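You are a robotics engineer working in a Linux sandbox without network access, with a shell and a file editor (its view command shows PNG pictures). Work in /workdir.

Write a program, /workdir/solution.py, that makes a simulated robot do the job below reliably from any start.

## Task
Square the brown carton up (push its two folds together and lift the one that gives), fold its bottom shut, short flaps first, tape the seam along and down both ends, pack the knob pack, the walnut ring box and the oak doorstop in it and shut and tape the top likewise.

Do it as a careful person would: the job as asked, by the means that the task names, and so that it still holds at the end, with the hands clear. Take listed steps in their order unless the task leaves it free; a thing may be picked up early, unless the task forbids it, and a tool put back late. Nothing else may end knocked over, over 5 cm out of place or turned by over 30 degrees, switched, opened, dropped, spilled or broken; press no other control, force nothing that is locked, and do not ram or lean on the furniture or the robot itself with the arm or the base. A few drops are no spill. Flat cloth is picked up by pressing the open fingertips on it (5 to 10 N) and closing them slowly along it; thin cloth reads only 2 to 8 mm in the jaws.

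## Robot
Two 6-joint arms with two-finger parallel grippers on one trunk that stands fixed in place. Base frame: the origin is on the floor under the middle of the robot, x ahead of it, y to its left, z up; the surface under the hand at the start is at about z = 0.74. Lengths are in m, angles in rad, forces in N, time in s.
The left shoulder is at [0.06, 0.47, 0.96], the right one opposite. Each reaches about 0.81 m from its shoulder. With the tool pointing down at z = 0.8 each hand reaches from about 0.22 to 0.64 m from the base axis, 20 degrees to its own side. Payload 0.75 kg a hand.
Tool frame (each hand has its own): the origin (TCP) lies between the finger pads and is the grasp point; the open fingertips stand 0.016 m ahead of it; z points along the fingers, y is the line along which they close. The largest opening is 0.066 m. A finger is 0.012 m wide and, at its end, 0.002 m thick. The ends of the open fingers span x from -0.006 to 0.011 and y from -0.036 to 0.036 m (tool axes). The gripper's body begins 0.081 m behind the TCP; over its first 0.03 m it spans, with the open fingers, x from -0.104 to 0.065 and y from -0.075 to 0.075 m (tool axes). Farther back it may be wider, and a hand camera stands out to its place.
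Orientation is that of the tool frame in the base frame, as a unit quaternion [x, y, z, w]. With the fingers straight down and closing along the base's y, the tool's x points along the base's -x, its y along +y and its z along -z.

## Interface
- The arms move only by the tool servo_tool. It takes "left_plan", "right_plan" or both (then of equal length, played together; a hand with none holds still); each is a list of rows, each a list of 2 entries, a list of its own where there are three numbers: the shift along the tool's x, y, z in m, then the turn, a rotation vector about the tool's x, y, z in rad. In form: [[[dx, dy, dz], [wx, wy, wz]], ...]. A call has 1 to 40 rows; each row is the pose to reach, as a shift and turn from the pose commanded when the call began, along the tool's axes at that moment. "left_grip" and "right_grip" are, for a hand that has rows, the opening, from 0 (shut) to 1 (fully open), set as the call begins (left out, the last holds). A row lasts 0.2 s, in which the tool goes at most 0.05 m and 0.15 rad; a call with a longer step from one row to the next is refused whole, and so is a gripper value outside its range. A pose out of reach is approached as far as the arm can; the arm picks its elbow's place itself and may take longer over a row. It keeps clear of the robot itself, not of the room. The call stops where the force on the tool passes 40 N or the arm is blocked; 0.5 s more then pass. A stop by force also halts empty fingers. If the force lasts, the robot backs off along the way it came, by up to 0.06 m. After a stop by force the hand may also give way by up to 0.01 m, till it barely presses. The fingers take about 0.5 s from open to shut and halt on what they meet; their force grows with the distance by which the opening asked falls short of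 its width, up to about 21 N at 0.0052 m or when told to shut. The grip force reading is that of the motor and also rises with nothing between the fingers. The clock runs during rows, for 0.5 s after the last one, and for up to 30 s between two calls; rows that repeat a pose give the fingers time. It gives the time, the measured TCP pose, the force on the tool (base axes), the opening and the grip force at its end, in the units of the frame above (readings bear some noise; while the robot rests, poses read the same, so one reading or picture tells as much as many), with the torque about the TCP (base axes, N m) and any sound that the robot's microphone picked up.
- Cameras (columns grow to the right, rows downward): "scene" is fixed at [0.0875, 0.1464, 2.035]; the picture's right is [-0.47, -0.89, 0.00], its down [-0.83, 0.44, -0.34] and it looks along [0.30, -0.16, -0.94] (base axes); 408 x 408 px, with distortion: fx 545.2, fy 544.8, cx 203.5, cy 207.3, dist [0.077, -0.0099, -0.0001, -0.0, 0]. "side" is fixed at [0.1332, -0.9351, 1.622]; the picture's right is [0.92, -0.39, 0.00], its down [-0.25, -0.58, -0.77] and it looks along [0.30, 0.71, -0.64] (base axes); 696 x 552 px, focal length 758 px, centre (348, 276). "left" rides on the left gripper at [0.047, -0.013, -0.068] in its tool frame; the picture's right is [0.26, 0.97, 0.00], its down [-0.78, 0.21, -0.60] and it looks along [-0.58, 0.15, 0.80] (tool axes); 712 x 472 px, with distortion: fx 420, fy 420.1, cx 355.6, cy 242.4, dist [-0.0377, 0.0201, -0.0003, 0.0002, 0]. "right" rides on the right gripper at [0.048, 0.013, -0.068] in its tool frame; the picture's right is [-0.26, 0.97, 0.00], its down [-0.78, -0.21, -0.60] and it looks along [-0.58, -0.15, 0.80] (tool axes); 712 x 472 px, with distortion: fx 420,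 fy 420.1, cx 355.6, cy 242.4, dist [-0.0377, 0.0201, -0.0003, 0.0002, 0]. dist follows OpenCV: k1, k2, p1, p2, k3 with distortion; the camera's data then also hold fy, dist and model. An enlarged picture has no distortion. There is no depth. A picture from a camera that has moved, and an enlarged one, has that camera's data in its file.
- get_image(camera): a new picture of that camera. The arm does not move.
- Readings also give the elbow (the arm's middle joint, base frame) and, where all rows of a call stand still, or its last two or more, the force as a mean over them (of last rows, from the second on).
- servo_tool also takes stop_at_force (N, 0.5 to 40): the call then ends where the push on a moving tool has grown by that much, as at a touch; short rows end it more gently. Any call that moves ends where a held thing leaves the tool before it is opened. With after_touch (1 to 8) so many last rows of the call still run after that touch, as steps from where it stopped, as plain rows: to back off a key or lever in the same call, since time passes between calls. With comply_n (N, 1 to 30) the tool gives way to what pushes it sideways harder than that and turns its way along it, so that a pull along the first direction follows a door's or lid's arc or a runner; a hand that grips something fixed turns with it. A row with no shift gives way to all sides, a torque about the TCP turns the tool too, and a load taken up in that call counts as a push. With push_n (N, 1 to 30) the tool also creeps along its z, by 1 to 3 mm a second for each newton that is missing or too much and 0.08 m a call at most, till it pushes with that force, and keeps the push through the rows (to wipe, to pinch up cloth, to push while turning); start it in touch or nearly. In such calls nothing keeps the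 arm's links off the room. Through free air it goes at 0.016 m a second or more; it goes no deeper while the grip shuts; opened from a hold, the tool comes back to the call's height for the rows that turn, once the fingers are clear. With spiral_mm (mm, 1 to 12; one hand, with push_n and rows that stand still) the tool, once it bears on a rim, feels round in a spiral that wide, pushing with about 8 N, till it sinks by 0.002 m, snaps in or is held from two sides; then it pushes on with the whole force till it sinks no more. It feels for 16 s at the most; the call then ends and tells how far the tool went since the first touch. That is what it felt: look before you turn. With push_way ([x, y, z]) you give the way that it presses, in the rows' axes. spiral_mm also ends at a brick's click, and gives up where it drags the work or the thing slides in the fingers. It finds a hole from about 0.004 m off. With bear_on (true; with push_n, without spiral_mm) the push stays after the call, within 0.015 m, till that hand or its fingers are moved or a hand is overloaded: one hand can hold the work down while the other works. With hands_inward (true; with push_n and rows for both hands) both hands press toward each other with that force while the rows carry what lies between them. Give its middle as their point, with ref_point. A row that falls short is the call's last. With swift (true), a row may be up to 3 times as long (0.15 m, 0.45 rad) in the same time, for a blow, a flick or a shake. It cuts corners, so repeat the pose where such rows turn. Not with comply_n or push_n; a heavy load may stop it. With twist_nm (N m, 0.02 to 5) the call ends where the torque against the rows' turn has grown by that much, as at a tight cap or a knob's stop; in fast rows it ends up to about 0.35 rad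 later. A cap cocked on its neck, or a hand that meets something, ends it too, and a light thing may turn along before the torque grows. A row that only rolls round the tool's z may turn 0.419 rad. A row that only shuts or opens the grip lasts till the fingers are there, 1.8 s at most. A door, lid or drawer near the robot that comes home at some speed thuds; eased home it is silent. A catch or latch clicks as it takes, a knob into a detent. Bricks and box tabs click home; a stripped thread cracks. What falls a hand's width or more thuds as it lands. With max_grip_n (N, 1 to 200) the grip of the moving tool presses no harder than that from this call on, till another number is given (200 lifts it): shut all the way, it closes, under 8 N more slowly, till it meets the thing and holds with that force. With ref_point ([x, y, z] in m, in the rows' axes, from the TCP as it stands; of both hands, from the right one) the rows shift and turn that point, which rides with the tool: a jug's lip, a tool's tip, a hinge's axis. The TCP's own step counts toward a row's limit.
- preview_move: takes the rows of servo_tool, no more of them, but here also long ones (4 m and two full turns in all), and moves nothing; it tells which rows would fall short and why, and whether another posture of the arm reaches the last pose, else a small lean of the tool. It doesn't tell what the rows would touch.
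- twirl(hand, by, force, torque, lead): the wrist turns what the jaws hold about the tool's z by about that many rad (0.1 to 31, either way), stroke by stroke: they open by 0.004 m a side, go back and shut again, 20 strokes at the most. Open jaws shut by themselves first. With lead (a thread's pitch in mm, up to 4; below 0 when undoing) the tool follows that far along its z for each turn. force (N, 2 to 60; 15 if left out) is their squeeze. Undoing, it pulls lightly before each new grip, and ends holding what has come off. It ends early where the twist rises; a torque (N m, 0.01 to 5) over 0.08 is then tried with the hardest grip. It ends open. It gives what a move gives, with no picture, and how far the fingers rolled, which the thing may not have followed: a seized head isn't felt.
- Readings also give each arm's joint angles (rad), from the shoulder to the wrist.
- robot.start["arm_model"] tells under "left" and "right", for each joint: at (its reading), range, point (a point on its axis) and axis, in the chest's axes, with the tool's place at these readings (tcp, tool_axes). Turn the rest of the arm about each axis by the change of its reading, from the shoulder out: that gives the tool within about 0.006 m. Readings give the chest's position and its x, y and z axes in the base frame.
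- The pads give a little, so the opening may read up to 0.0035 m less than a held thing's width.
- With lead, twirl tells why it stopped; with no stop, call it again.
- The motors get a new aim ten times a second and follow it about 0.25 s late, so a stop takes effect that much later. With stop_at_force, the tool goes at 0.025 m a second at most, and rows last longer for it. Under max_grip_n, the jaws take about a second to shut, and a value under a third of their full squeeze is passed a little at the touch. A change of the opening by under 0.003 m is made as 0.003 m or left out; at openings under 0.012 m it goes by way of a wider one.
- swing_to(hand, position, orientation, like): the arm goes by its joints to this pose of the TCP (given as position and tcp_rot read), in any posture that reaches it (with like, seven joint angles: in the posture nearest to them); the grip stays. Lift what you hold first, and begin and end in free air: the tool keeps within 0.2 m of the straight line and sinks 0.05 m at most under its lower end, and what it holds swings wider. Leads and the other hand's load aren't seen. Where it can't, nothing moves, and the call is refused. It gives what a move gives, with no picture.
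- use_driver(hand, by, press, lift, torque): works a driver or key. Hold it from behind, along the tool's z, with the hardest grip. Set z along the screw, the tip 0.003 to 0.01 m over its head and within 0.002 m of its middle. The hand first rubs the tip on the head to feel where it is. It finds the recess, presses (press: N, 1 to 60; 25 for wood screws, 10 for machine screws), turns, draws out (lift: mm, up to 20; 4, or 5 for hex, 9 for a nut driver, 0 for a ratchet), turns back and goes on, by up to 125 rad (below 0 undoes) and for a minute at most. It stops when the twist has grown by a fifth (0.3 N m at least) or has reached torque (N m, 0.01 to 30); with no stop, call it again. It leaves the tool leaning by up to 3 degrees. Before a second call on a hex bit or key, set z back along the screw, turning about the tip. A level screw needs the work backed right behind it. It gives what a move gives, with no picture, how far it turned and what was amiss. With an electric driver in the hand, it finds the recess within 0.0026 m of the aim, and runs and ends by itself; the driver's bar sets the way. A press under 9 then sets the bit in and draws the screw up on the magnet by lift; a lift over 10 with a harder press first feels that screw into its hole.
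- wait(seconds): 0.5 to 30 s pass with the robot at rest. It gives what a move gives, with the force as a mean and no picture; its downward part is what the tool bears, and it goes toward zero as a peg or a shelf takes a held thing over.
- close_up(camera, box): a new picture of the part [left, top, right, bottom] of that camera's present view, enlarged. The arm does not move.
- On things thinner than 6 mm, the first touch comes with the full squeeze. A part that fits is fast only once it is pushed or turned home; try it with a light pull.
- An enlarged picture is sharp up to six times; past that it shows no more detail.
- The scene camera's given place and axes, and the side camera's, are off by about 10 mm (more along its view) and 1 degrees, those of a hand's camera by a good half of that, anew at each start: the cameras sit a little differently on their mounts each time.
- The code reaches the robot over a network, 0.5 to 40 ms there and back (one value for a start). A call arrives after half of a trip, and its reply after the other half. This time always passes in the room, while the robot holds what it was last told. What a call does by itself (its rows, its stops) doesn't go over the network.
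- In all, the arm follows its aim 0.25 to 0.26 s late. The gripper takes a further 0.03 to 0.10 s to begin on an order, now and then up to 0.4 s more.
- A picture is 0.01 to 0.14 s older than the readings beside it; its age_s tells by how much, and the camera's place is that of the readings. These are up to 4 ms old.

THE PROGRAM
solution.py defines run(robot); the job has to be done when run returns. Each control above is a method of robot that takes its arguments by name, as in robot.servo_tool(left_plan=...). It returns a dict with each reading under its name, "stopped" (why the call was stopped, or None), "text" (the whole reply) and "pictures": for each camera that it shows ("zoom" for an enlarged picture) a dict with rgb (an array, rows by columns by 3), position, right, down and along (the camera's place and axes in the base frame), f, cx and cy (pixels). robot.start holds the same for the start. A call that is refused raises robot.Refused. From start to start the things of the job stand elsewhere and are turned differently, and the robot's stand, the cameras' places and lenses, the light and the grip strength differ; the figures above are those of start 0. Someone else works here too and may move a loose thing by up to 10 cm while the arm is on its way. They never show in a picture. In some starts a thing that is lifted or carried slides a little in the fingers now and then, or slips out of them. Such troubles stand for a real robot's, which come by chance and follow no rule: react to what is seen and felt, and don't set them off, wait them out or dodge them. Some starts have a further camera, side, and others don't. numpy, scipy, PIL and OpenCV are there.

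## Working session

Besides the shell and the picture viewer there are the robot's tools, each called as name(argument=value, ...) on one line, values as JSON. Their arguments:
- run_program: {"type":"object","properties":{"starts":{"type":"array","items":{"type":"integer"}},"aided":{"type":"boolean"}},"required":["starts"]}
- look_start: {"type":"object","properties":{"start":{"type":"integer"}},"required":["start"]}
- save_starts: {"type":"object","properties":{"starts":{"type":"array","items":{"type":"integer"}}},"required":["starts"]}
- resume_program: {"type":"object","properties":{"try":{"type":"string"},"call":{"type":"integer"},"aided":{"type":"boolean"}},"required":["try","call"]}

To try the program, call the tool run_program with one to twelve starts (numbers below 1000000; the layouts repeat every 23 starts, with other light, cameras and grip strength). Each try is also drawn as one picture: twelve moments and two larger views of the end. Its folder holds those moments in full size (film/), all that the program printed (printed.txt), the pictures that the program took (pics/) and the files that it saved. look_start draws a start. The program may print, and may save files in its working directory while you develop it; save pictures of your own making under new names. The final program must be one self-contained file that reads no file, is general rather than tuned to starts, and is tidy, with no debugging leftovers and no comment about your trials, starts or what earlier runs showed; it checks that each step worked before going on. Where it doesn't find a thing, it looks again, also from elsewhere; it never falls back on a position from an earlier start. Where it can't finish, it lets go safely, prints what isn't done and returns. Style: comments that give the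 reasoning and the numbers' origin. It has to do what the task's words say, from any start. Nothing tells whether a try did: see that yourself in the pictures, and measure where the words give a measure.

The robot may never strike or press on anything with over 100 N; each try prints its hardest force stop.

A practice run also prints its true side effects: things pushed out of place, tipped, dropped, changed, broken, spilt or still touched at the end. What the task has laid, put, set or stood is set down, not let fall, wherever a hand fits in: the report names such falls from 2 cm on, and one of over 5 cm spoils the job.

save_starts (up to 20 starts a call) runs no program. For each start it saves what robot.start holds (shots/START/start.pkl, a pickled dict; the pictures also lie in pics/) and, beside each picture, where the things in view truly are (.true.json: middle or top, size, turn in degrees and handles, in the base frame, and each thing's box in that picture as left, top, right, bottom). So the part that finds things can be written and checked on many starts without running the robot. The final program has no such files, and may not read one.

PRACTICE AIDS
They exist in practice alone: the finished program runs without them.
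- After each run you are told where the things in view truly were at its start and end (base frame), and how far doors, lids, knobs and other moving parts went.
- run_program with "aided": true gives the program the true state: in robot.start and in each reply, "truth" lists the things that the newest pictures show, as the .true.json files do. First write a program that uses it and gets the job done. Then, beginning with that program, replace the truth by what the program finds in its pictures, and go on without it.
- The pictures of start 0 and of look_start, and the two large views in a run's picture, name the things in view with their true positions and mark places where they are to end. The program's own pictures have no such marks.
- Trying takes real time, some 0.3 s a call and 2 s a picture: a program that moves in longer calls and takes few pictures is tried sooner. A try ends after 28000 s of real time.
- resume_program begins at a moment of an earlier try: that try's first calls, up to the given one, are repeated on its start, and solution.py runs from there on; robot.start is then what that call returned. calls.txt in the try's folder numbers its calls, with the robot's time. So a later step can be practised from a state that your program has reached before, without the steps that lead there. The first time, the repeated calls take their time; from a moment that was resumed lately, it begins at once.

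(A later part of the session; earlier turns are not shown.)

```bash
cd /workdir; cat src/j_tape.py
```

```text
# ------------------------------------------------------------------------------------------ taping

# The gun at work, in the carton's frame: nose down, with the tape trailing toward +x.
NOSE_DOWN = turn_y(90) @ turn_x(90)
# The handle is taken just behind the roll. The gun swivels in the pads there, and slides on by some millimetres.
GUN_PIVOT = shift(-0.046, -0.017, 0.028)
GUN_HANG = shift(-0.053, -0.018, 0.032) @ turn_y(-36) @ turn_z(180) @ DOWN @ shift(z=TIP)
# Seen edge on, the gun also shows its roller and the tape that runs to it.
GUN_IN_HAND = GUN_SHAPE + [np.vstack([cylinder(141, -50, 12.5, (5, 53)), block((79,), (43,), (5, 53))])]
GUN_SWIVELS = range(-16, 33, 8)     # how much more steeply than that it may come to hang
READY = (140, 40, -55)      # off the far end; see gun_hand
TURNING_PLACE = shift(0.43, -0.35, TABLE + 0.25)    # there the nose passes over things that are set aside


class Taper(Folder):
    """Tapes the seam with the gun in the right hand."""

    taped = False       # the gun has been all along the seam
    gun_away = False    # it has been taken up, and has not yet been seen back in its place
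    gun_home = None
    roller_stop = READY
    misses = 0          # how often the tape has not taken everywhere

    def gun_ways(self, gun, hang=34):
        """The hand's ways while the gun's nose stays on the table: as the gun swivels up in the fingers until it hangs
        at an angle, and as the hand then stands it steeply on its nose and lifts it.

        The wrist's roll has a gap of 12 degrees just about here; if need be the gun is taken and left that much askew.
        """
        def arc(stages, askew):
            return [gun @ shift(0.2 * (1 - cos(slope)), 0, 0.2 * sin(slope)) @ GUN_PIVOT @ turn_y(tilt)
                    @ turn_z(180 - askew) @ DOWN @ shift(z=0.008) for slope, tilt in stages]

        arm = self.right
        askew = next((askew for askew in (0, 3, -3, 6, -6, 9, -9, 12, -12) if arm.posture_for(
            arc([(0, 0), (45, 10)], askew - 2.5) + arc([(45, 10), (0, 0)], askew + 2.5)) is not None), 0)
        swivel, steepen = (arc(np.linspace(*ends, 9), askew) for ends in itertools.pairwise([(0, 0), (hang, 0), (hang + 22, 22)]))
        # Where the gun lies far out, the arm has to draw it in on its nose meanwhile.
        back = next(back for back in np.arange(0, 0.5, 0.01) if norm(arm.wrist(shift(-back) @ steepen[-1])) < arm.REACH - 0.015)
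        steepen = [shift(-share * back) @ pose for share, pose in zip(np.linspace(0, 1, len(steepen)), steepen)]
        return swivel, steepen + [shift(back / 2 - 0.06, 0, 0.08) @ steepen[-1]]

    def check_gun(self):
        if not 0.017 < self.right.width < 0.028:     # the handle is 24 mm thick
            raise Failed("the tape gun is not in the hand")

    def take_gun(self):
        """Takes the gun so that it sits at about 35 degrees to the hand, at which the arm gets it round both ends.

        In a light grip it swivels under its own weight. Then it is gripped hard and stood steeply on its nose
        before it is lifted, so that it swivels no farther.
        """
        arm = self.right
        self.close_in(self.gun, lambda: {arm: [shift(0.03, 0, 0.16) @ self.gun_ways(self.gun.pose)[0][0]]},
                      by_hand=True, grip=0.75)
        swivel, steepen = self.gun_ways(self.gun.pose)
        hand = swivel[0]
        self.approach({arm: [shift(z=0.1) @ hand, *swivel]})
        self.settle({arm: shift(z=0.05) @ hand})
        self.settle({arm: hand}, step=0.012)
        self.stay([arm], grip=0.0, hold=8, max_grip_n=10)
        self.check_gun()
        if self.gun_home is None or not (self.gun_away or self.gun_is_home()):      # somebody else may have moved it
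            self.gun_home = self.gun.pose
        self.held, self.gun.seen, self.gun_away = GUN_HANG, False, True
        arm.load, arm.put_back = [place(inv(self.held), solid) for solid in GUN_IN_HAND], self.put_gun_back
        self.settle({arm: swivel}, step=0.02, within=0.005, hold=3)
        self.stay([arm], grip=0.0, hold=4, max_grip_n=200)
        self.move({arm: steepen}, step=0.02)

    def see_gun(self, swivels=(0,), twist=0.02):
        """Sees how the gun sits in the hand, and returns whether that could be made out."""
        arm = self.right
        self.check_gun()
        views = [self.hand_view(arm), self.zoom(place(arm.pose @ inv(self.held), (0.03, 0, 0.029)), 0.4)]
        self.held, support = self.seat(arm, self.held, GUN_IN_HAND, reddish, views, swivels, twist)
        return support > 0.55

    def put_gun_back(self):
        """Goes the way of taking it backward, as the gun would jam in the fingers if it were pushed down on its nose."""
        arm, home = self.right, self.gun_home @ shift(-0.007)       # by this much it has slid on
        swivel, steepen = self.gun_ways(home)
        self.swing_gun(self.postures_for({arm: [steepen[-1], *swivel[::-1]]})[arm])
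        self.see_gun(GUN_SWIVELS)
        swivel, steepen = self.gun_ways(home, hang=np.degrees(np.arccos(-self.held[2, 2])))
        self.learn([arm])
        self.settle({arm: [shift(z=0.012) @ pose for pose in steepen[::-1]]}, 0.004, LEVEL, step=0.02)
        self.settle({arm: swivel[::-1]}, step=0.015, within=0.004)
        self.grip([arm], 0.05)
        arm.load, self.gun.seen = [], True
        self.gun.state[:] = *self.gun_home[:2, 3], yaw_of(self.gun_home)
        self.rise([arm], 0.16)
        self.debug("gun back")
        self.park(arm)

    def turn_gun_over(self):
        """Lifts the fallen gun by the end of its handle, so that it swivels down in the fingers, and lays it on its plate.

        It hangs up to 25 degrees short of plumb, so the hand rocks to get it past that before its nose is set down.
        """
        def way(option):
            def hand(pose, x, up, tilt=0):
                return pose @ shift(x, 0.017, 0.028 + up) @ turn_y(-tilt) @ turn_z(spin) @ DOWN @ shift(z=0.008)

            rest, spin = option
            fallen, nose = self.fallen_gun.pose, rest @ shift(0.153) @ turn_z(180)
            return {arm: [hand(fallen, -0.107, 0.12), hand(fallen, -0.107, 0), hand(fallen, -0.02, 0.29),
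                          hand(nose, 0.12, 0.3), hand(nose, 0.12, 0.3, 40), hand(nose, 0.02, 0.29),
                          *(hand(nose, 0.26 * sin(angle), 0.26 * cos(angle)) for angle in range(10, 91, 10))]}

        def plan():
            taken = Plan.covered(self.others(None), 1.0, 0.015)
            rests = [on_table(x, self.gun_home[1, 3] + 0.03, yaw) for yaw in (60, 90, 30, 120, 0) for x in (0.42, 0.38)]
            rests.sort(key=lambda rest: (Plan.covered([place(rest, solid) for solid in GUN_IN_HAND]) & taken).any())
            return way(self.in_reach(way, itertools.product(rests, (0, 180))))

        arm = self.right
        self.close_in(self.fallen_gun, plan, by_hand=True, grip=0.75)
        _, grip, *path = plan()[arm]
        self.settle({arm: shift(z=0.05) @ grip})
        self.settle({arm: grip}, step=0.012)
        self.grip([arm], 0)
        self.check_gun()
        self.fallen_gun.seen = False
        self.settle({arm: path[0]}, 0.008, step=0.02)
        self.debug("hung")
        self.move({arm: path[1:4]}, step=0.02, turn=0.1)
        self.debug("rocked")
        self.settle({arm: path[4:]}, 0.005, step=0.02)
        self.grip([arm], 0.05)
        self.rise([arm], 0.16)
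        self.park(arm)

    def tidy_gun(self):
        """Leaves the gun where it was taken from, also if it has slipped out of the hand on the way."""
        if not self.right.load:
            self.find(self.gun)
            if not self.gun_is_home():
                self.take_gun()
        if self.right.load:
            self.put_gun_back()
        self.find(self.gun)
        if not self.gun_is_home():
            raise Failed("the tape gun does not lie where it was")
        self.gun_away = False

    def gun_is_home(self):
        return np.all(np.less(distance(self.gun.pose, self.gun_home), (0.025, 0.25)))

    def gun_hand(self, x, z, lean):
        """The hand for the roller's middle at x and z (mm, from the middle of the rim) and the gun's lean toward -x.

        The gun leans less where the arm would not reach.
        """
        roller = self.carton.facing(TAPE_YAW) @ shift(x / 1000, 0, self.rim + z / 1000)
        hands = [roller @ turn_y(-share * lean) @ NOSE_DOWN @ shift(*-ROLLER) @ self.held for share in np.linspace(1, 0.75, 16)]
        return next((hand for hand in hands if norm(self.right.wrist(hand)) < self.right.REACH), hands[-1])

    def swing_gun(self, end):
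        """Swings to a posture. On the way the gun is turned low over the table, nose down so that it does not swivel."""
        def way(turn):
            hands = [TURNING_PLACE @ turn_z(first + share * turn) @ turn_y(66) @ self.held for share in np.linspace(0.15, 0.85, 4)]
            return [arm.posture, *(max(arm.solutions(hand), key=lambda joints: joints[4] * end[4]) for hand in hands), end]

        arm = self.right
        first, last = (yaw_of(arm.actual(joints) @ inv(self.held) @ turn_y(-90)) for joints in (arm.posture, end))
        ways = [way((last - first) % whole) for whole in (360, -360)]      # the wrist allows only one way round
        for posture in min(ways, key=lambda postures: np.abs(np.diff(postures, axis=0)).sum())[1:]:
            self.swing({arm: np.clip(posture, *arm.limits.T)}, hold=0)

    def bring_gun(self):
        """Brings the gun to the far end and sees how it sits in the hand."""
        arm, stops = self.right, [(150, 70, 0), (125, -30, -62), (0, 15, 0), (-122, -18, 62)]
        self.swing_gun(self.postures_for({arm: [self.gun_hand(*stop) for stop in stops]})[arm])
        self.move({arm: self.gun_hand(*READY)}, hold=2)
        if not self.see_gun(GUN_SWIVELS):
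            raise Failed("it cannot be seen how the tape gun sits in the hand")

    def roll(self, *stops, push=None, along="xyz", within=0.003):
        """Leads the roller through stops (see gun_hand) and makes it catch up along some of the carton's axes.

        It may push with a force meanwhile. A gun that is pressed on swivels square to the card, so it is held square.
        """
        arm, frame = self.right, self.carton.facing(TAPE_YAW)[:3, :3]
        arm.point = place(inv(self.held), ROLLER)
        stops = np.vstack([np.linspace(a, b, 5)[1:] for a, b in itertools.pairwise([self.roller_stop, *stops])])
        self.roller_stop, axes = stops[-1], frame.T[[axis in along for axis in "xyz"]]
        self.move({arm: [self.gun_hand(*stop) for stop in stops]}, step=0.008, turn=0.07, push=push and {arm: frame @ push})
        arm.slant = np.clip(arm.slant + 0.8 * rotvec_of(arm.goal @ inv(arm.pose)), -0.07, 0.07)
        if push:    # what gun and carton give is made up for
            way = arm.force / norm(push)
            arm.deeper = way * np.clip(place(arm.pose - arm.goal, arm.point) @ way, 0, 0.01)
            self.learn([arm], axes, arm.point, within)
            self.stay([arm])
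        self.catch_up([arm], within, axes, arm.point)
        self.debug("roll", self.roller_stop)
        self.check_gun()

    def aim_anew(self, **options):
        """The carton may have given way and the gun swivelled, and the tape takes only within 12 mm of the seam's line."""
        self.see_gun(**options)
        self.glance(self.carton, glimpse=True)

    def hold_down(self, inward, up, lean):
        """The left hand steps to another place, so far inward of its crease, and presses the carton down there."""
        left, spot = self.left, self.on_long_flap(self.left, inward, up, lean)
        self.settle({left: shift(z=0.025) @ left.goal}, 0.008, np.eye(3)[2:], step=0.01)
        self.settle({left: shift(z=0.025) @ spot}, 0.003, LEVEL, step=0.01)
        self.press({left: spot}, 20, step=0.008)

    def lay_tape(self):
        """Lays the tape up the far end, along the seam and down the near end, in one strip.

        The roller touches the ends at x = 111 and the top at z = 16. The tape takes from about 4 N on, and bridges
        up to 40 mm where it is not pressed. The gun twists in the grip unless it leans nearly the way that it pushes.
        """
        left, roll, force = self.left, self.roll, 6 + 0.5 * min(self.misses, 3)
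        on_far_end, on_top, on_near_end = (-force, 0, 0), (0, 0, -8), (force + 1.25, 0, 0)
        self.roller_stop = READY
        roll((135, 5, -60), within=0.008)
        # Rolled upward, the gun would droop in the grip, so the far end is dabbed twice.
        for z, lean in ((-37, -60), (-11, -62)):
            roll((120, z, lean), within=0.004)
            roll((111, z, lean), push=on_far_end, along="y")
            roll((121, z, lean), along="")
            self.aim_anew()
        # The roller would catch under the rim, so it is lifted round the corners.
        roll((117, 22, -45), (100, 27, -20), (94, 27, -5), within=0.006)
        self.see_gun()
        roll((90, 24, -5), within=0.004)
        roll((90, 16, -5), push=on_top, along="y")
        roll((52, 16, 0), push=on_top, along="y")
        self.hold_down(0.02, 0.006, 50)      # the tape now holds the flaps, and the left hand makes way
        roll((-20, 16, 5), push=on_top, along="y")
        roll((-90, 16, 15), push=on_top, along="y")
        lean = 76 if self.rim == RIM_BOTTOM_UP else 66      # lower down, the hand would meet the robot's stand
        roll((-94, 24, 20), (-118, 22, 45), (-122, 6, lean + 3), within=0.01)
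        self.hold_down(0.045, 0.002, 5)      # only the very ends of the fingers do not slide on card
        self.aim_anew(twist=1e-4)       # pressed on the top, the gun does not twist
        roll((-118, -6, lean + 6), within=0.004)
        roll((-111, -7, lean + 6), push=on_near_end, along="yz", within=0.004)
        roll((-111, -42, lean), push=on_near_end, along="yz", within=0.004)
        # The roll would meet the rim before the blade meets the card, but the tape parts as the gun is drawn away.
        roll((-135, -36, lean - 9), (-160, -20, 45), (-165, 70, 25), along="")
        self.taped, left.busy = True, False
        self.move({left: [self.on_long_flap(left, 0.04, 0.02, 10), self.on_long_flap(left, -0.01, 0.07, 35)]})
        self.park(left)
        roll((-60, 110, 0), along="")

    def end_views(self):
        """Each hand looks at the end of the carton that is on its side, the right one from as far round as it reaches."""
        ends = {self.left: turn_z(180) @ shift(0.1), self.right: shift(0.1) @ turn_z(-30)}
        self.approach({arm: [self.carton.facing(TAPE_YAW) @ end @ shift(0.06, 0, self.rim + 0.04) @ turn_y(35)
                             @ turn_z(180) @ DOWN] for arm, end in ends.items()}, grip=1.0, hold=2)
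        views = [self.hand_view(arm) for arm in self.arms]
        self.park()
        return views

    def check_tape(self):
        """Looks at the seam from above and at each end from a hand. Taped card is redder than the card beside it."""
        def redder(view, points):
            """By how much, on the paler of the two sides of the seam."""
            def tone(*offsets):
                pixels = view.project(place(pose, np.array(points)[:, None] + np.outer(offsets, (0, 1, 0))))
                return np.median(sample(view.red, pixels), axis=1)

            return np.min([tone(*side * np.r_[0.008, 0.012, 0.016]) - tone(*side * np.r_[0.034, 0.04, 0.046])
                           for side in (1, -1)], axis=0)

        self.find_standing()
        pose, above = self.carton.facing(TAPE_YAW), self.close_view(self.carton, self.carton.state)
        near, far = self.end_views()
        # The tape measures 0.1 to 0.25 and bare card under 0.02; where the tape glares, another view shows it.
        seam = [(x, 0, self.rim + 0.002) for x in np.linspace(-0.084, 0.084, 15)]
        along = np.mean(np.max([redder(view, seam) for view in (above, near, far)], axis=0) > 0.04)
        # Down the ends only what runs on from the rim counts, as the other side's tape comes up to meet it.
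        ends = [redder(view, [(x, 0, self.rim - depth) for depth in np.arange(0.0125, 0.07, 0.005)]) > 0.07
                for view, x in ((near, -0.0985), (far, 0.0985))]
        down = [0.01 + 0.005 * np.cumprod(taped).sum() for taped in ends]
        self.debug("tape", along, down, (above, near, far))
        if along < 0.9 or min(down) < 0.033:
            self.misses += 1
            raise Failed("the tape does not run all along the seam and down both ends")

    def shut(self):
        """Shuts and tapes the upper side. After trouble it goes on from where it had got to."""
        if not self.flaps[2]:
            self.fold_short_flaps()
        if not self.taped:
            if self.gun_away:
                self.find(self.gun)
            self.fold_long_flaps()
            self.take_gun()
            self.bring_gun()
            self.lay_tape()
        self.tidy_gun()
        self.taped = False
        self.check_tape()
        self.flaps = (90,) * 4
```

```bash
cd /workdir; cat src/d_things.py src/e_look.py src/z_job.py src/k_pack.py
```

```text
# ------------------------------------------------------------------------------------------ things

# The carton, measured in pictures: half its length and width to the middle of the board, and so on.
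HALF_LENGTH, HALF_WIDTH, WALL, FLAP, BOARD = 0.097, 0.067, 0.096, 0.066, 0.0035
HALF_FLAT = 0.1613


def card(view):
    return np.minimum(view.warm, 0.6) / 0.35


def reddish(view):
    return np.clip(view.red - 0.08, 0, 0.45) / 0.3


def crimson(view):
    """The gun's hub and handle are red rather than orange: 0.2 where they glare, up to 0.9; tape and card are below 0."""
    return np.clip(2 * view.red - view.warm, 0, 0.35) / 0.25


def white_or_blue(view):
    return np.clip(view.light, -0.1, 0.25) / 0.35 + np.clip(-view.warm, 0, 0.6) / 0.4


class Thing:
    """Something on the table. Its state is x, y and yaw, followed by whatever else its shape takes."""

    def __init__(self, name, shape, period, state=(0.44, -0.02, 0.0), spread=(), field=card, marks=None, area=(0.22, 0.3)):
        self.name, self.period, self.field = name, period, field
        self.shape = shape if callable(shape) else partial(list, shape)
        self.marks = partial(list, marks) if marks else self.shape      # the parts that its field shows
        self.state, self.spread = np.array(state, float), np.r_[0.02, 0.02, 10.0, spread]
        self.home, self.area = state[:2], area      # where to search: a centre and its extent
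        self.size = 2 * norm(np.vstack(self.shape(*state[3:]))[:, :2], axis=1).max()
        self.seen = False       # it is on the table, at its state
        self.known = False      # it has been there, at least

    @property
    def pose(self):
        return on_table(*self.state[:3])

    @property
    def top(self):
        return np.vstack(self.solids())[:, 2].max()

    def facing(self, yaw):
        """Of the poses in which it looks the same, the one nearest to a yaw."""
        return on_table(*self.state[:2], yaw + wrap(self.state[2] - yaw, self.period))

    def solids(self, state=None):
        state = self.state if state is None else state
        return [place(on_table(*state[:3]), solid) for solid in self.shape(*state[3:])]

    def outline(self, state):
        return [place(on_table(*state[:3]), solid) for solid in self.marks(*state[3:])]


class Item(Thing):
    """A thing to pack. It is taken across its y; `off_centre` is how far along its x a grip is still safe."""

    def __init__(self, name, solid, period, off_centre, field=card):
        super().__init__(name, [solid], period, field=field)
        self.width, self.height, self.off_centre = np.ptp(solid[:, 1]), solid[:, 2].max(), off_centre
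        self.opening = min(self.width + 0.02, FULL_OPEN)
        self.tries = 0      # at packing it

    def grip(self, turn, along, tilt, lean=0):
        """A hand's pose in the item's frame, with the fingertips at least 7 mm below its top."""
        tips = shift(along, 0, self.height - (0.013 if lean else 0.010))
        return turn_z(turn) @ tips @ turn_x(lean) @ turn_y(-tilt) @ DOWN @ shift(x=-0.0035)


def make_items():
    """The doorstop's +x is its tall end."""
    wedge = np.vstack([block((-55,), (-19, 19), (0, 4)), block((35, 50), (-19, 19), (34,)),
                       block((55,), (-19, 19), (0, 28))])
    return [Item("knob pack", block((-47.5, 47.5), (-25, 25), (0, 32)), 180, 0.033, white_or_blue),
            Item("oak doorstop", wedge, 360, 0.040),
            Item("walnut ring box", block((-27, 27), (-27, 27), (0, 38)), 90, 0.012)]


def cylinder(x, y, radius, zs):
    return np.array([(x + radius * cos(a), y + radius * sin(a), z) for a in range(0, 360, 15) for z in zs]) / 1000


# The tape gun as it lies, its nose toward +x: roll and handle; hub and handle as they show; the middle of the roller.
GUN_SHAPE = [cylinder(38, 9, 54, (3, 53)),
             np.vstack([block((-152, -22), (-28.5, -6), (17, 39)), block((-152, -22), (-23.5, -11), (12, 44))])]
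GUN_MARKS = [cylinder(39, 9, 37, (52, 55)),
             np.vstack([block((-152, -20), (-29.5, -5), (17, 39)), block((-152, -20), (-24.5, -10), (12, 44))])]
# Fallen on its hub, it shows its plate, which covers part of the hub's other end.
FALLEN_SHAPE = [solid * (1, -1, 1) for solid in GUN_SHAPE]
FALLEN_MARKS = [solid * (1, -1, 1) for solid in GUN_MARKS]
ROLLER = np.array([0.141, -0.050, 0.029])

# Flat, the carton's x runs from the fold that stays down to the one that gives; +y is its top.
FLAT_SHAPE = [block((-161.3, 161.3), (-48, 48), (0, 9)), block((-157.6, 157.6), (-114, 114), (0, 9))]


def lying_shape(angle):
    """The carton lying on a long wall, with its short walls at an angle to that; the origin is under that wall."""
    base = block((-98.5, 98.5), (-114, 114), (0,))
    return [np.vstack([base, base + (0.134 * cos(angle), 0, 0.134 * sin(angle) + BOARD)])]


def standing_shape(rim, shear, *flaps):
    """The standing carton, with x along the seam. An upper flap stands upright at 0 degrees and is shut at 90."""
    # The boards do not meet at the corners, the flaps still less than the walls. The short flaps fold a board lower.
    low = rim - BOARD
    solids = [np.vstack([block((-95, 95), (-68.5, 68.5), (1000 * rim,)), block((-93, 93), (-68.5, 68.5), (0,)),
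                         block((-98.5, 98.5), (-65, 65), (1000 * low,)), block((-98.5, 98.5), (-63, 63), (0,))])]
    creases = [(0, HALF_LENGTH, low, 63), (180, HALF_LENGTH, low, 63), (90, HALF_WIDTH, rim, 93), (270, HALF_WIDTH, rim, 93)]
    for (turn, out, height, half), angle in zip(creases, flaps):
        solids.append(place(turn_z(turn) @ shift(out, 0, height) @ turn_y(-angle),
                            block((-1.7, 1.7), (-half, half), (0, 1000 * FLAP))))
    return [solid @ np.array([[1, 0, 0], [sin(shear), cos(shear), 0], [0, 0, 1]]) for solid in solids]


class Plan:
    """The table seen from above as a grid of 4 mm cells, for telling what is in the way."""

    CELL, ORIGIN, SHAPE = 0.004, np.array([0.1, -0.7]), (300, 175)

    @classmethod
    def points(cls):
        rows, columns = np.indices(cls.SHAPE)
        return np.dstack([cls.ORIGIN + cls.CELL * np.dstack([columns, rows]), np.full(cls.SHAPE, TABLE)])

    @classmethod
    def covered(cls, solids, below=0.045, margin=0.0):
        """The cells under those parts of convex solids that are lower than `below` over the table."""
        cells = np.zeros(cls.SHAPE, np.uint8)
        for solid in solids:
            low, high = solid[solid[:, 2] < TABLE + below], solid[solid[:, 2] >= TABLE + below, None]
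            if len(low):
                cuts = low + (high - low) * (TABLE + below - low[:, 2:]) / (high[..., 2:] - low[:, 2:])
                outline = (np.vstack([low, *cuts])[:, :2] - cls.ORIGIN) / cls.CELL
                cv2.fillConvexPoly(cells, cv2.convexHull(np.int32(outline * 16)), 1, shift=4)
        return cv2.distanceTransform(1 - cells, cv2.DIST_L2, 3) <= margin / cls.CELL if margin else cells > 0


class Watcher(Rig):
    """Finds the things and keeps track of them."""

    def __init__(self, robot):
        super().__init__(robot)
        self.carton = Thing("carton", FLAT_SHAPE, 180, (0.43, -0.15, 0.0))
        self.gun = Thing("tape gun", GUN_SHAPE, 360, (0.46, -0.46, 0.0), field=crimson, marks=GUN_MARKS, area=(0.13, 0.18))
        self.fallen_gun = Thing("tape gun", FALLEN_SHAPE, 360, (0.43, -0.38, 0.0), field=crimson, marks=FALLEN_MARKS)
        self.items = make_items()     # those not yet packed

    def obstacles(self):
        carton = self.carton
        return [(*carton.state[:2], carton.size / 2 + 0.03, carton.top + 0.025)] if carton.top > TABLE + 0.03 else []

    def others(self, thing):
        return [solid for other in (self.carton, self.gun, *self.items) if other.seen and other is not thing
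                for solid in other.solids()]

    def match(self, thing, views, state, glimpse=False):
        """Takes the state that fits the pictures best near a given one, if they bear it out.

        If a glimpse will do, a thing that the arms hide almost wholly keeps its state unless what shows of it disagrees.
        """
        loads = [place(arm.pose, solid) for arm in self.arms for solid in arm.load]
        for view in views:
            view.hidden = view.hidden + self.others(thing) + loads
        attempt = partial(fit, views, thing.field, thing.outline, spread=thing.spread, within=1.5 + 5 * thing.size)
        best = attempt(state)
        if best[1] < 0.7 and thing is not self.carton:      # a like-coloured edge nearby may have caught the fit
            nearby = (attempt(state + (*step, 0), reaches=(0.005, 0.003)) for step in 0.005 * np.r_[np.eye(2), -np.eye(2)])
            best = max(best, *nearby, key=lambda result: result[1])
        if isinstance(thing, Item) and thing.period == 360:     # from above, a wedge's two ends look much alike
            turned = attempt(best[0] + (0, 0, 180))
            best = turned if turned[1] > best[1] + 0.1 else best
        state, support, in_sight = best
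        self.note(thing, views, state, support, in_sight)
        stayed = thing.seen and norm(state[:2] - thing.state[:2]) < 0.008 and abs(state[2] - thing.state[2]) < 6
        if in_sight < 0.25:
            return glimpse and (in_sight < 0.12 or support > 0.7 and stayed)
        # Two long sides alone give up to 0.65, and the gun's hub alone tells no yaw; that will do only for what has not moved.
        if support < (0.58 if stayed and glimpse else 0.7) or (thing is self.gun and in_sight < 0.7 and not stayed):
            return False
        thing.state, thing.seen, thing.known = state, True, True
        return True

    def note(self, *args):
        pass

    def close_view(self, thing, state):
        return self.zoom(np.vstack(thing.solids(state)).mean(0), 1.15 * thing.size + 0.08)

    def glance(self, thing, glimpse=False):
        """Looks where the thing was, with the arms where they are."""
        return self.match(thing, [self.close_view(thing, thing.state)], thing.state, glimpse)

    def search_in(self, thing, view, centre, extent):
        centre, field = np.r_[centre, TABLE], thing.field(view) * (1 - view.mask(self.others(thing)))
        yaws = thing.state[2] + np.arange(-thing.period / 2, thing.period / 2, 5 if thing.size > 0.2 else 10)
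        # A thing looks the same only over a part of the picture, so a wide area is searched in tiles.
        counts = np.int32(np.divide(extent, 0.2 * norm(view.pose[:3, 3] - centre))) + 1
        tiles = itertools.product(*(np.linspace(-e, e, 2 * n + 1)[1::2] for e, n in zip(extent, counts)), [0])
        scan = partial(search, view, field, thing.marks(*thing.state[3:]), yaws=yaws)
        _, x, y, _ = max(scan(centre + tile, extent / counts) for tile in tiles)
        _, *found = scan(np.array([x, y, TABLE]), (0.04, 0.04))     # as it looks just there
        return np.r_[found, thing.state[3:]]

    def find(self, thing):
        """Looks where the thing was, then round about and all over the table from above, then from both hands."""
        if thing.seen and self.glance(thing):
            return
        self.park()
        x, y = thing.state[:2]
        around, halves = ((x, y), (0.11, 0.11)), [((0.44, y), (0.22, 0.2)) for y in (0.1, -0.45)]
        for centre, extent in [around] * thing.known + [(thing.home, thing.area), *halves]:
            state = self.search_in(thing, self.zoom(np.r_[centre, TABLE], 0.75), centre, extent)
            if self.match(thing, [self.close_view(thing, state)], state):
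                return
        # From these poses a hand sees the table from its front edge on.
        for y in sorted((0.2, 0.08, -0.12, -0.33, -0.45, -0.57), key=lambda y: abs(y - thing.state[1]))[:4]:
            arm = self.left if y > 0 else self.right
            if arm.busy or arm.load:
                continue
            self.approach({arm: [shift(0.27, y, 1.0) @ turn_y(10) @ DOWN]}, grip=1.0, hold=2)
            view = self.hand_view(arm)
            state = self.search_in(thing, view, (0.44, y), (0.22, 0.2))
            self.park(arm)
            if self.match(thing, [view], state):
                return
        thing.seen = False
        raise Failed(f"the {thing.name} is not to be seen")

    def close_in(self, thing, plan, by_hand=False, **options):
        """Brings the hands to the first poses of plan() and looks again, as somebody may have moved the thing."""
        def stayed():
            return np.all(np.less(distance(before, thing.pose), (0.015, 0.2)))

        false_alarms = 0    # with the hands in the way, the view may be too poor to tell
        for _ in range(6):
            paths, before = plan(), thing.pose
            self.approach(paths, hold=2, **options)
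            self.learn(paths)
            if false_alarms == 2:
                return
            views = [self.hand_view(arm) for arm in paths] if by_hand else [self.close_view(thing, thing.state)]
            if self.match(thing, views, thing.state, glimpse=True) and stayed():
                return
            self.park()
            self.find(thing)
            false_alarms += stayed()
        raise Failed(f"the {thing.name} is not where the hands go for it")


# ----------------------------------------------------------------------------------------- the job

class Job(Packer):
    """Runs the steps, and after any trouble gets the hands clear so that the step can begin anew."""

    def let_go(self):
        reply = self.robot.wait(seconds=1)      # fingers that have lost their load are still closing
        for arm in self.arms:
            arm.read(reply)
            arm.busy = False
            if arm.width < 0.012:   # nothing that is carried is this thin
                arm.load = []
        pinching = [arm for arm in self.arms if 0.0005 < arm.width < 0.012]
        if pinching:
            self.grip(pinching, 0.033)
        clear = self.carton.top + 0.06
        for arm in self.arms:
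            back = shift(z=0.01) @ arm.goal @ shift(z=-0.025)
            low = arm.outline(arm.posture)[:, 2].min()
            if low < clear:
                with suppress(Failed):      # at the end of its reach the arm gets clear by parking
                    self.move({arm: [back, shift(z=clear - low) @ back]}, step=0.015)
        self.park(*(arm for arm in self.arms if not arm.load))      # a parked hand is not over the table
        for arm in self.arms:
            with suppress(self.robot.Refused):      # a row that fell short has left the command unknown
                self.swing_to(arm, arm.posture)
            if arm.load:
                arm.put_back()

    def succeeds(self, step, *arguments):
        try:
            step(*arguments)
            return True
        except (Failed, self.robot.Refused) as trouble:
            print(f"Trouble: {trouble}")
        for _ in range(3):
            with suppress(Failed, self.robot.Refused):
                self.let_go()
                break
        return False

    def steps(self):
        yield "measuring the robot", self.calibrate
        yield "finding the things", self.survey
        yield "squaring the carton up", self.square_up
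        yield "standing it bottom up", self.stand_up
        yield "shutting and taping the bottom", self.shut
        yield "turning it over", self.turn_over
        for which in ("first", "second", "third"):
            yield f"packing the {which} item", self.pack
        yield "shutting and taping the top", self.shut

    def square_up(self):
        self.drag()
        self.square()

    def debug(self, *a):
        pass


def run(robot):
    job = Job(robot)
    steps = list(job.steps())
    for done, (_, step) in enumerate(steps):
        if not any(job.succeeds(step) for _ in range(4)):
            print("Not done:", "; ".join(name for name, _ in steps[done:]))
            return
    print("The carton is packed, shut and taped.")


# ----------------------------------------------------------------------------------------- packing

# Where the fingertips let each item go along the seam, how the hand leans for that, and how high the item then is.
# The finger rail just fits between the short flaps, so the hand leans to reach toward the ends.
STOWAGE = {"knob pack": (0.056, 24, 0.018), "oak doorstop": (-0.052, -23, 0.018), "walnut ring box": (-0.002, 0, 0.008)}
FLOOR = 0.008


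class Packer(Taper):
    """Lays the items side by side across the upright carton."""

    def stow_path(self, arm, item, grip):
        """The hand's poses from over the carton down to where it lets go.

        The item goes in at the middle. Lower down it moves close to the far long wall, which makes room for the
        hand's camera on the near side and brings the hand's bulky side clear of the far flap.
        """
        along, lean, high = STOWAGE[item.name]
        nominal = turn_y(-PACK_TILT) @ DOWN
        grip = turn_z(90 * round(yaw_of(nominal @ inv(grip)) / 90)) @ grip
        off_centre = grip[0, 3]

        def hand(share, across, up):
            tip = (share * along, -arm.side * across, FLOOR + grip[2, 3] + up)
            return self.carton.facing(0) @ shift(*tip) @ turn_y(-share * lean) @ turn_z(-90 * arm.side) @ nominal

        aside = min(0.048, off_centre + 0.060 - np.vstack(item.shape())[:, 0].max())
        return [hand(0, off_centre - 0.03, 0.20), hand(0, off_centre, 0.175), hand(0, off_centre, 0.135),
                hand(0, aside, 0.085), hand(1, aside, 0.06), hand(1, aside, high)]

    def packing_ways(self, item):
        return self.ways(item, item.pose, self.in_the_way_of(item), leans=())

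    def gets_at(self, item, carton):
        """Whether the item could be taken for packing, at once or after being set elsewhere, with the carton at a pose."""
        state, self.carton.state = self.carton.state, np.r_[carton[:2, 3], 0, self.carton.state[3:]]
        result = any(self.packing_ways(item)) or self.plan_move(item, [])
        self.carton.state = state
        return result

    def pack(self):
        def choose():
            aside = PACKING_PLACE @ shift(y=-0.14 if item.state[1] > -0.06 else 0.08)
            if not self.gets_at(item, self.carton.facing(0)) and self.gets_at(item, aside):
                self.turn_by_flap(aside, slack=2.5)     # the other hand slides it back
            self.rearrange(lambda other: other is item and not any(self.packing_ways(item)), [])
            return next(self.packing_ways(item)), None

        self.packing = False
        self.turn_by_flap(PACKING_PLACE, slack=1.25)
        self.packing = True
        for item in self.items:
            self.find(item)
        # The ring box goes in last, between the others, unless they have proved hard to get at.
        item = min(self.items, key=lambda item: item.tries + 1.6 * (item.period == 90) - 0.5 * any(self.packing_ways(item)))
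        item.tries += 1
        arm, grip, _ = self.pick(item, choose)
        if not self.in_place(PACKING_PLACE, slack=2.5):
            self.turn_by_flap(PACKING_PLACE, slack=1.25)
        arm.busy = True
        self.close_in(self.carton, lambda: {arm: self.stow_path(arm, item, grip)})
        path = self.stow_path(arm, item, self.check_hold(arm, item, grip))
        self.settle({arm: path[1]})
        for pose in path[2:-1]:
            self.settle({arm: pose}, step=0.01, turn=0.08, within=0.003)
        for aside in (0, -0.008, 0.008, 0):     # it is not forced down on an item that is in its way
            self.move({arm: [shift(aside) @ pose for pose in path[-2:]]}, step=0.01)
            if arm.pressure < 4:
                self.catch_up([arm], 0.003)
                break
        self.debug("stow")
        if arm.width < item.width - 0.007:
            raise Failed(f"the {item.name} is no longer in the hand")
        self.grip([arm], item.width + 0.01)
        arm.load, arm.busy = [], False
        self.items.remove(item)
        self.move({arm: path[-2::-1]}, step=0.015)
        self.debug("packed")
        self.park(arm)
```

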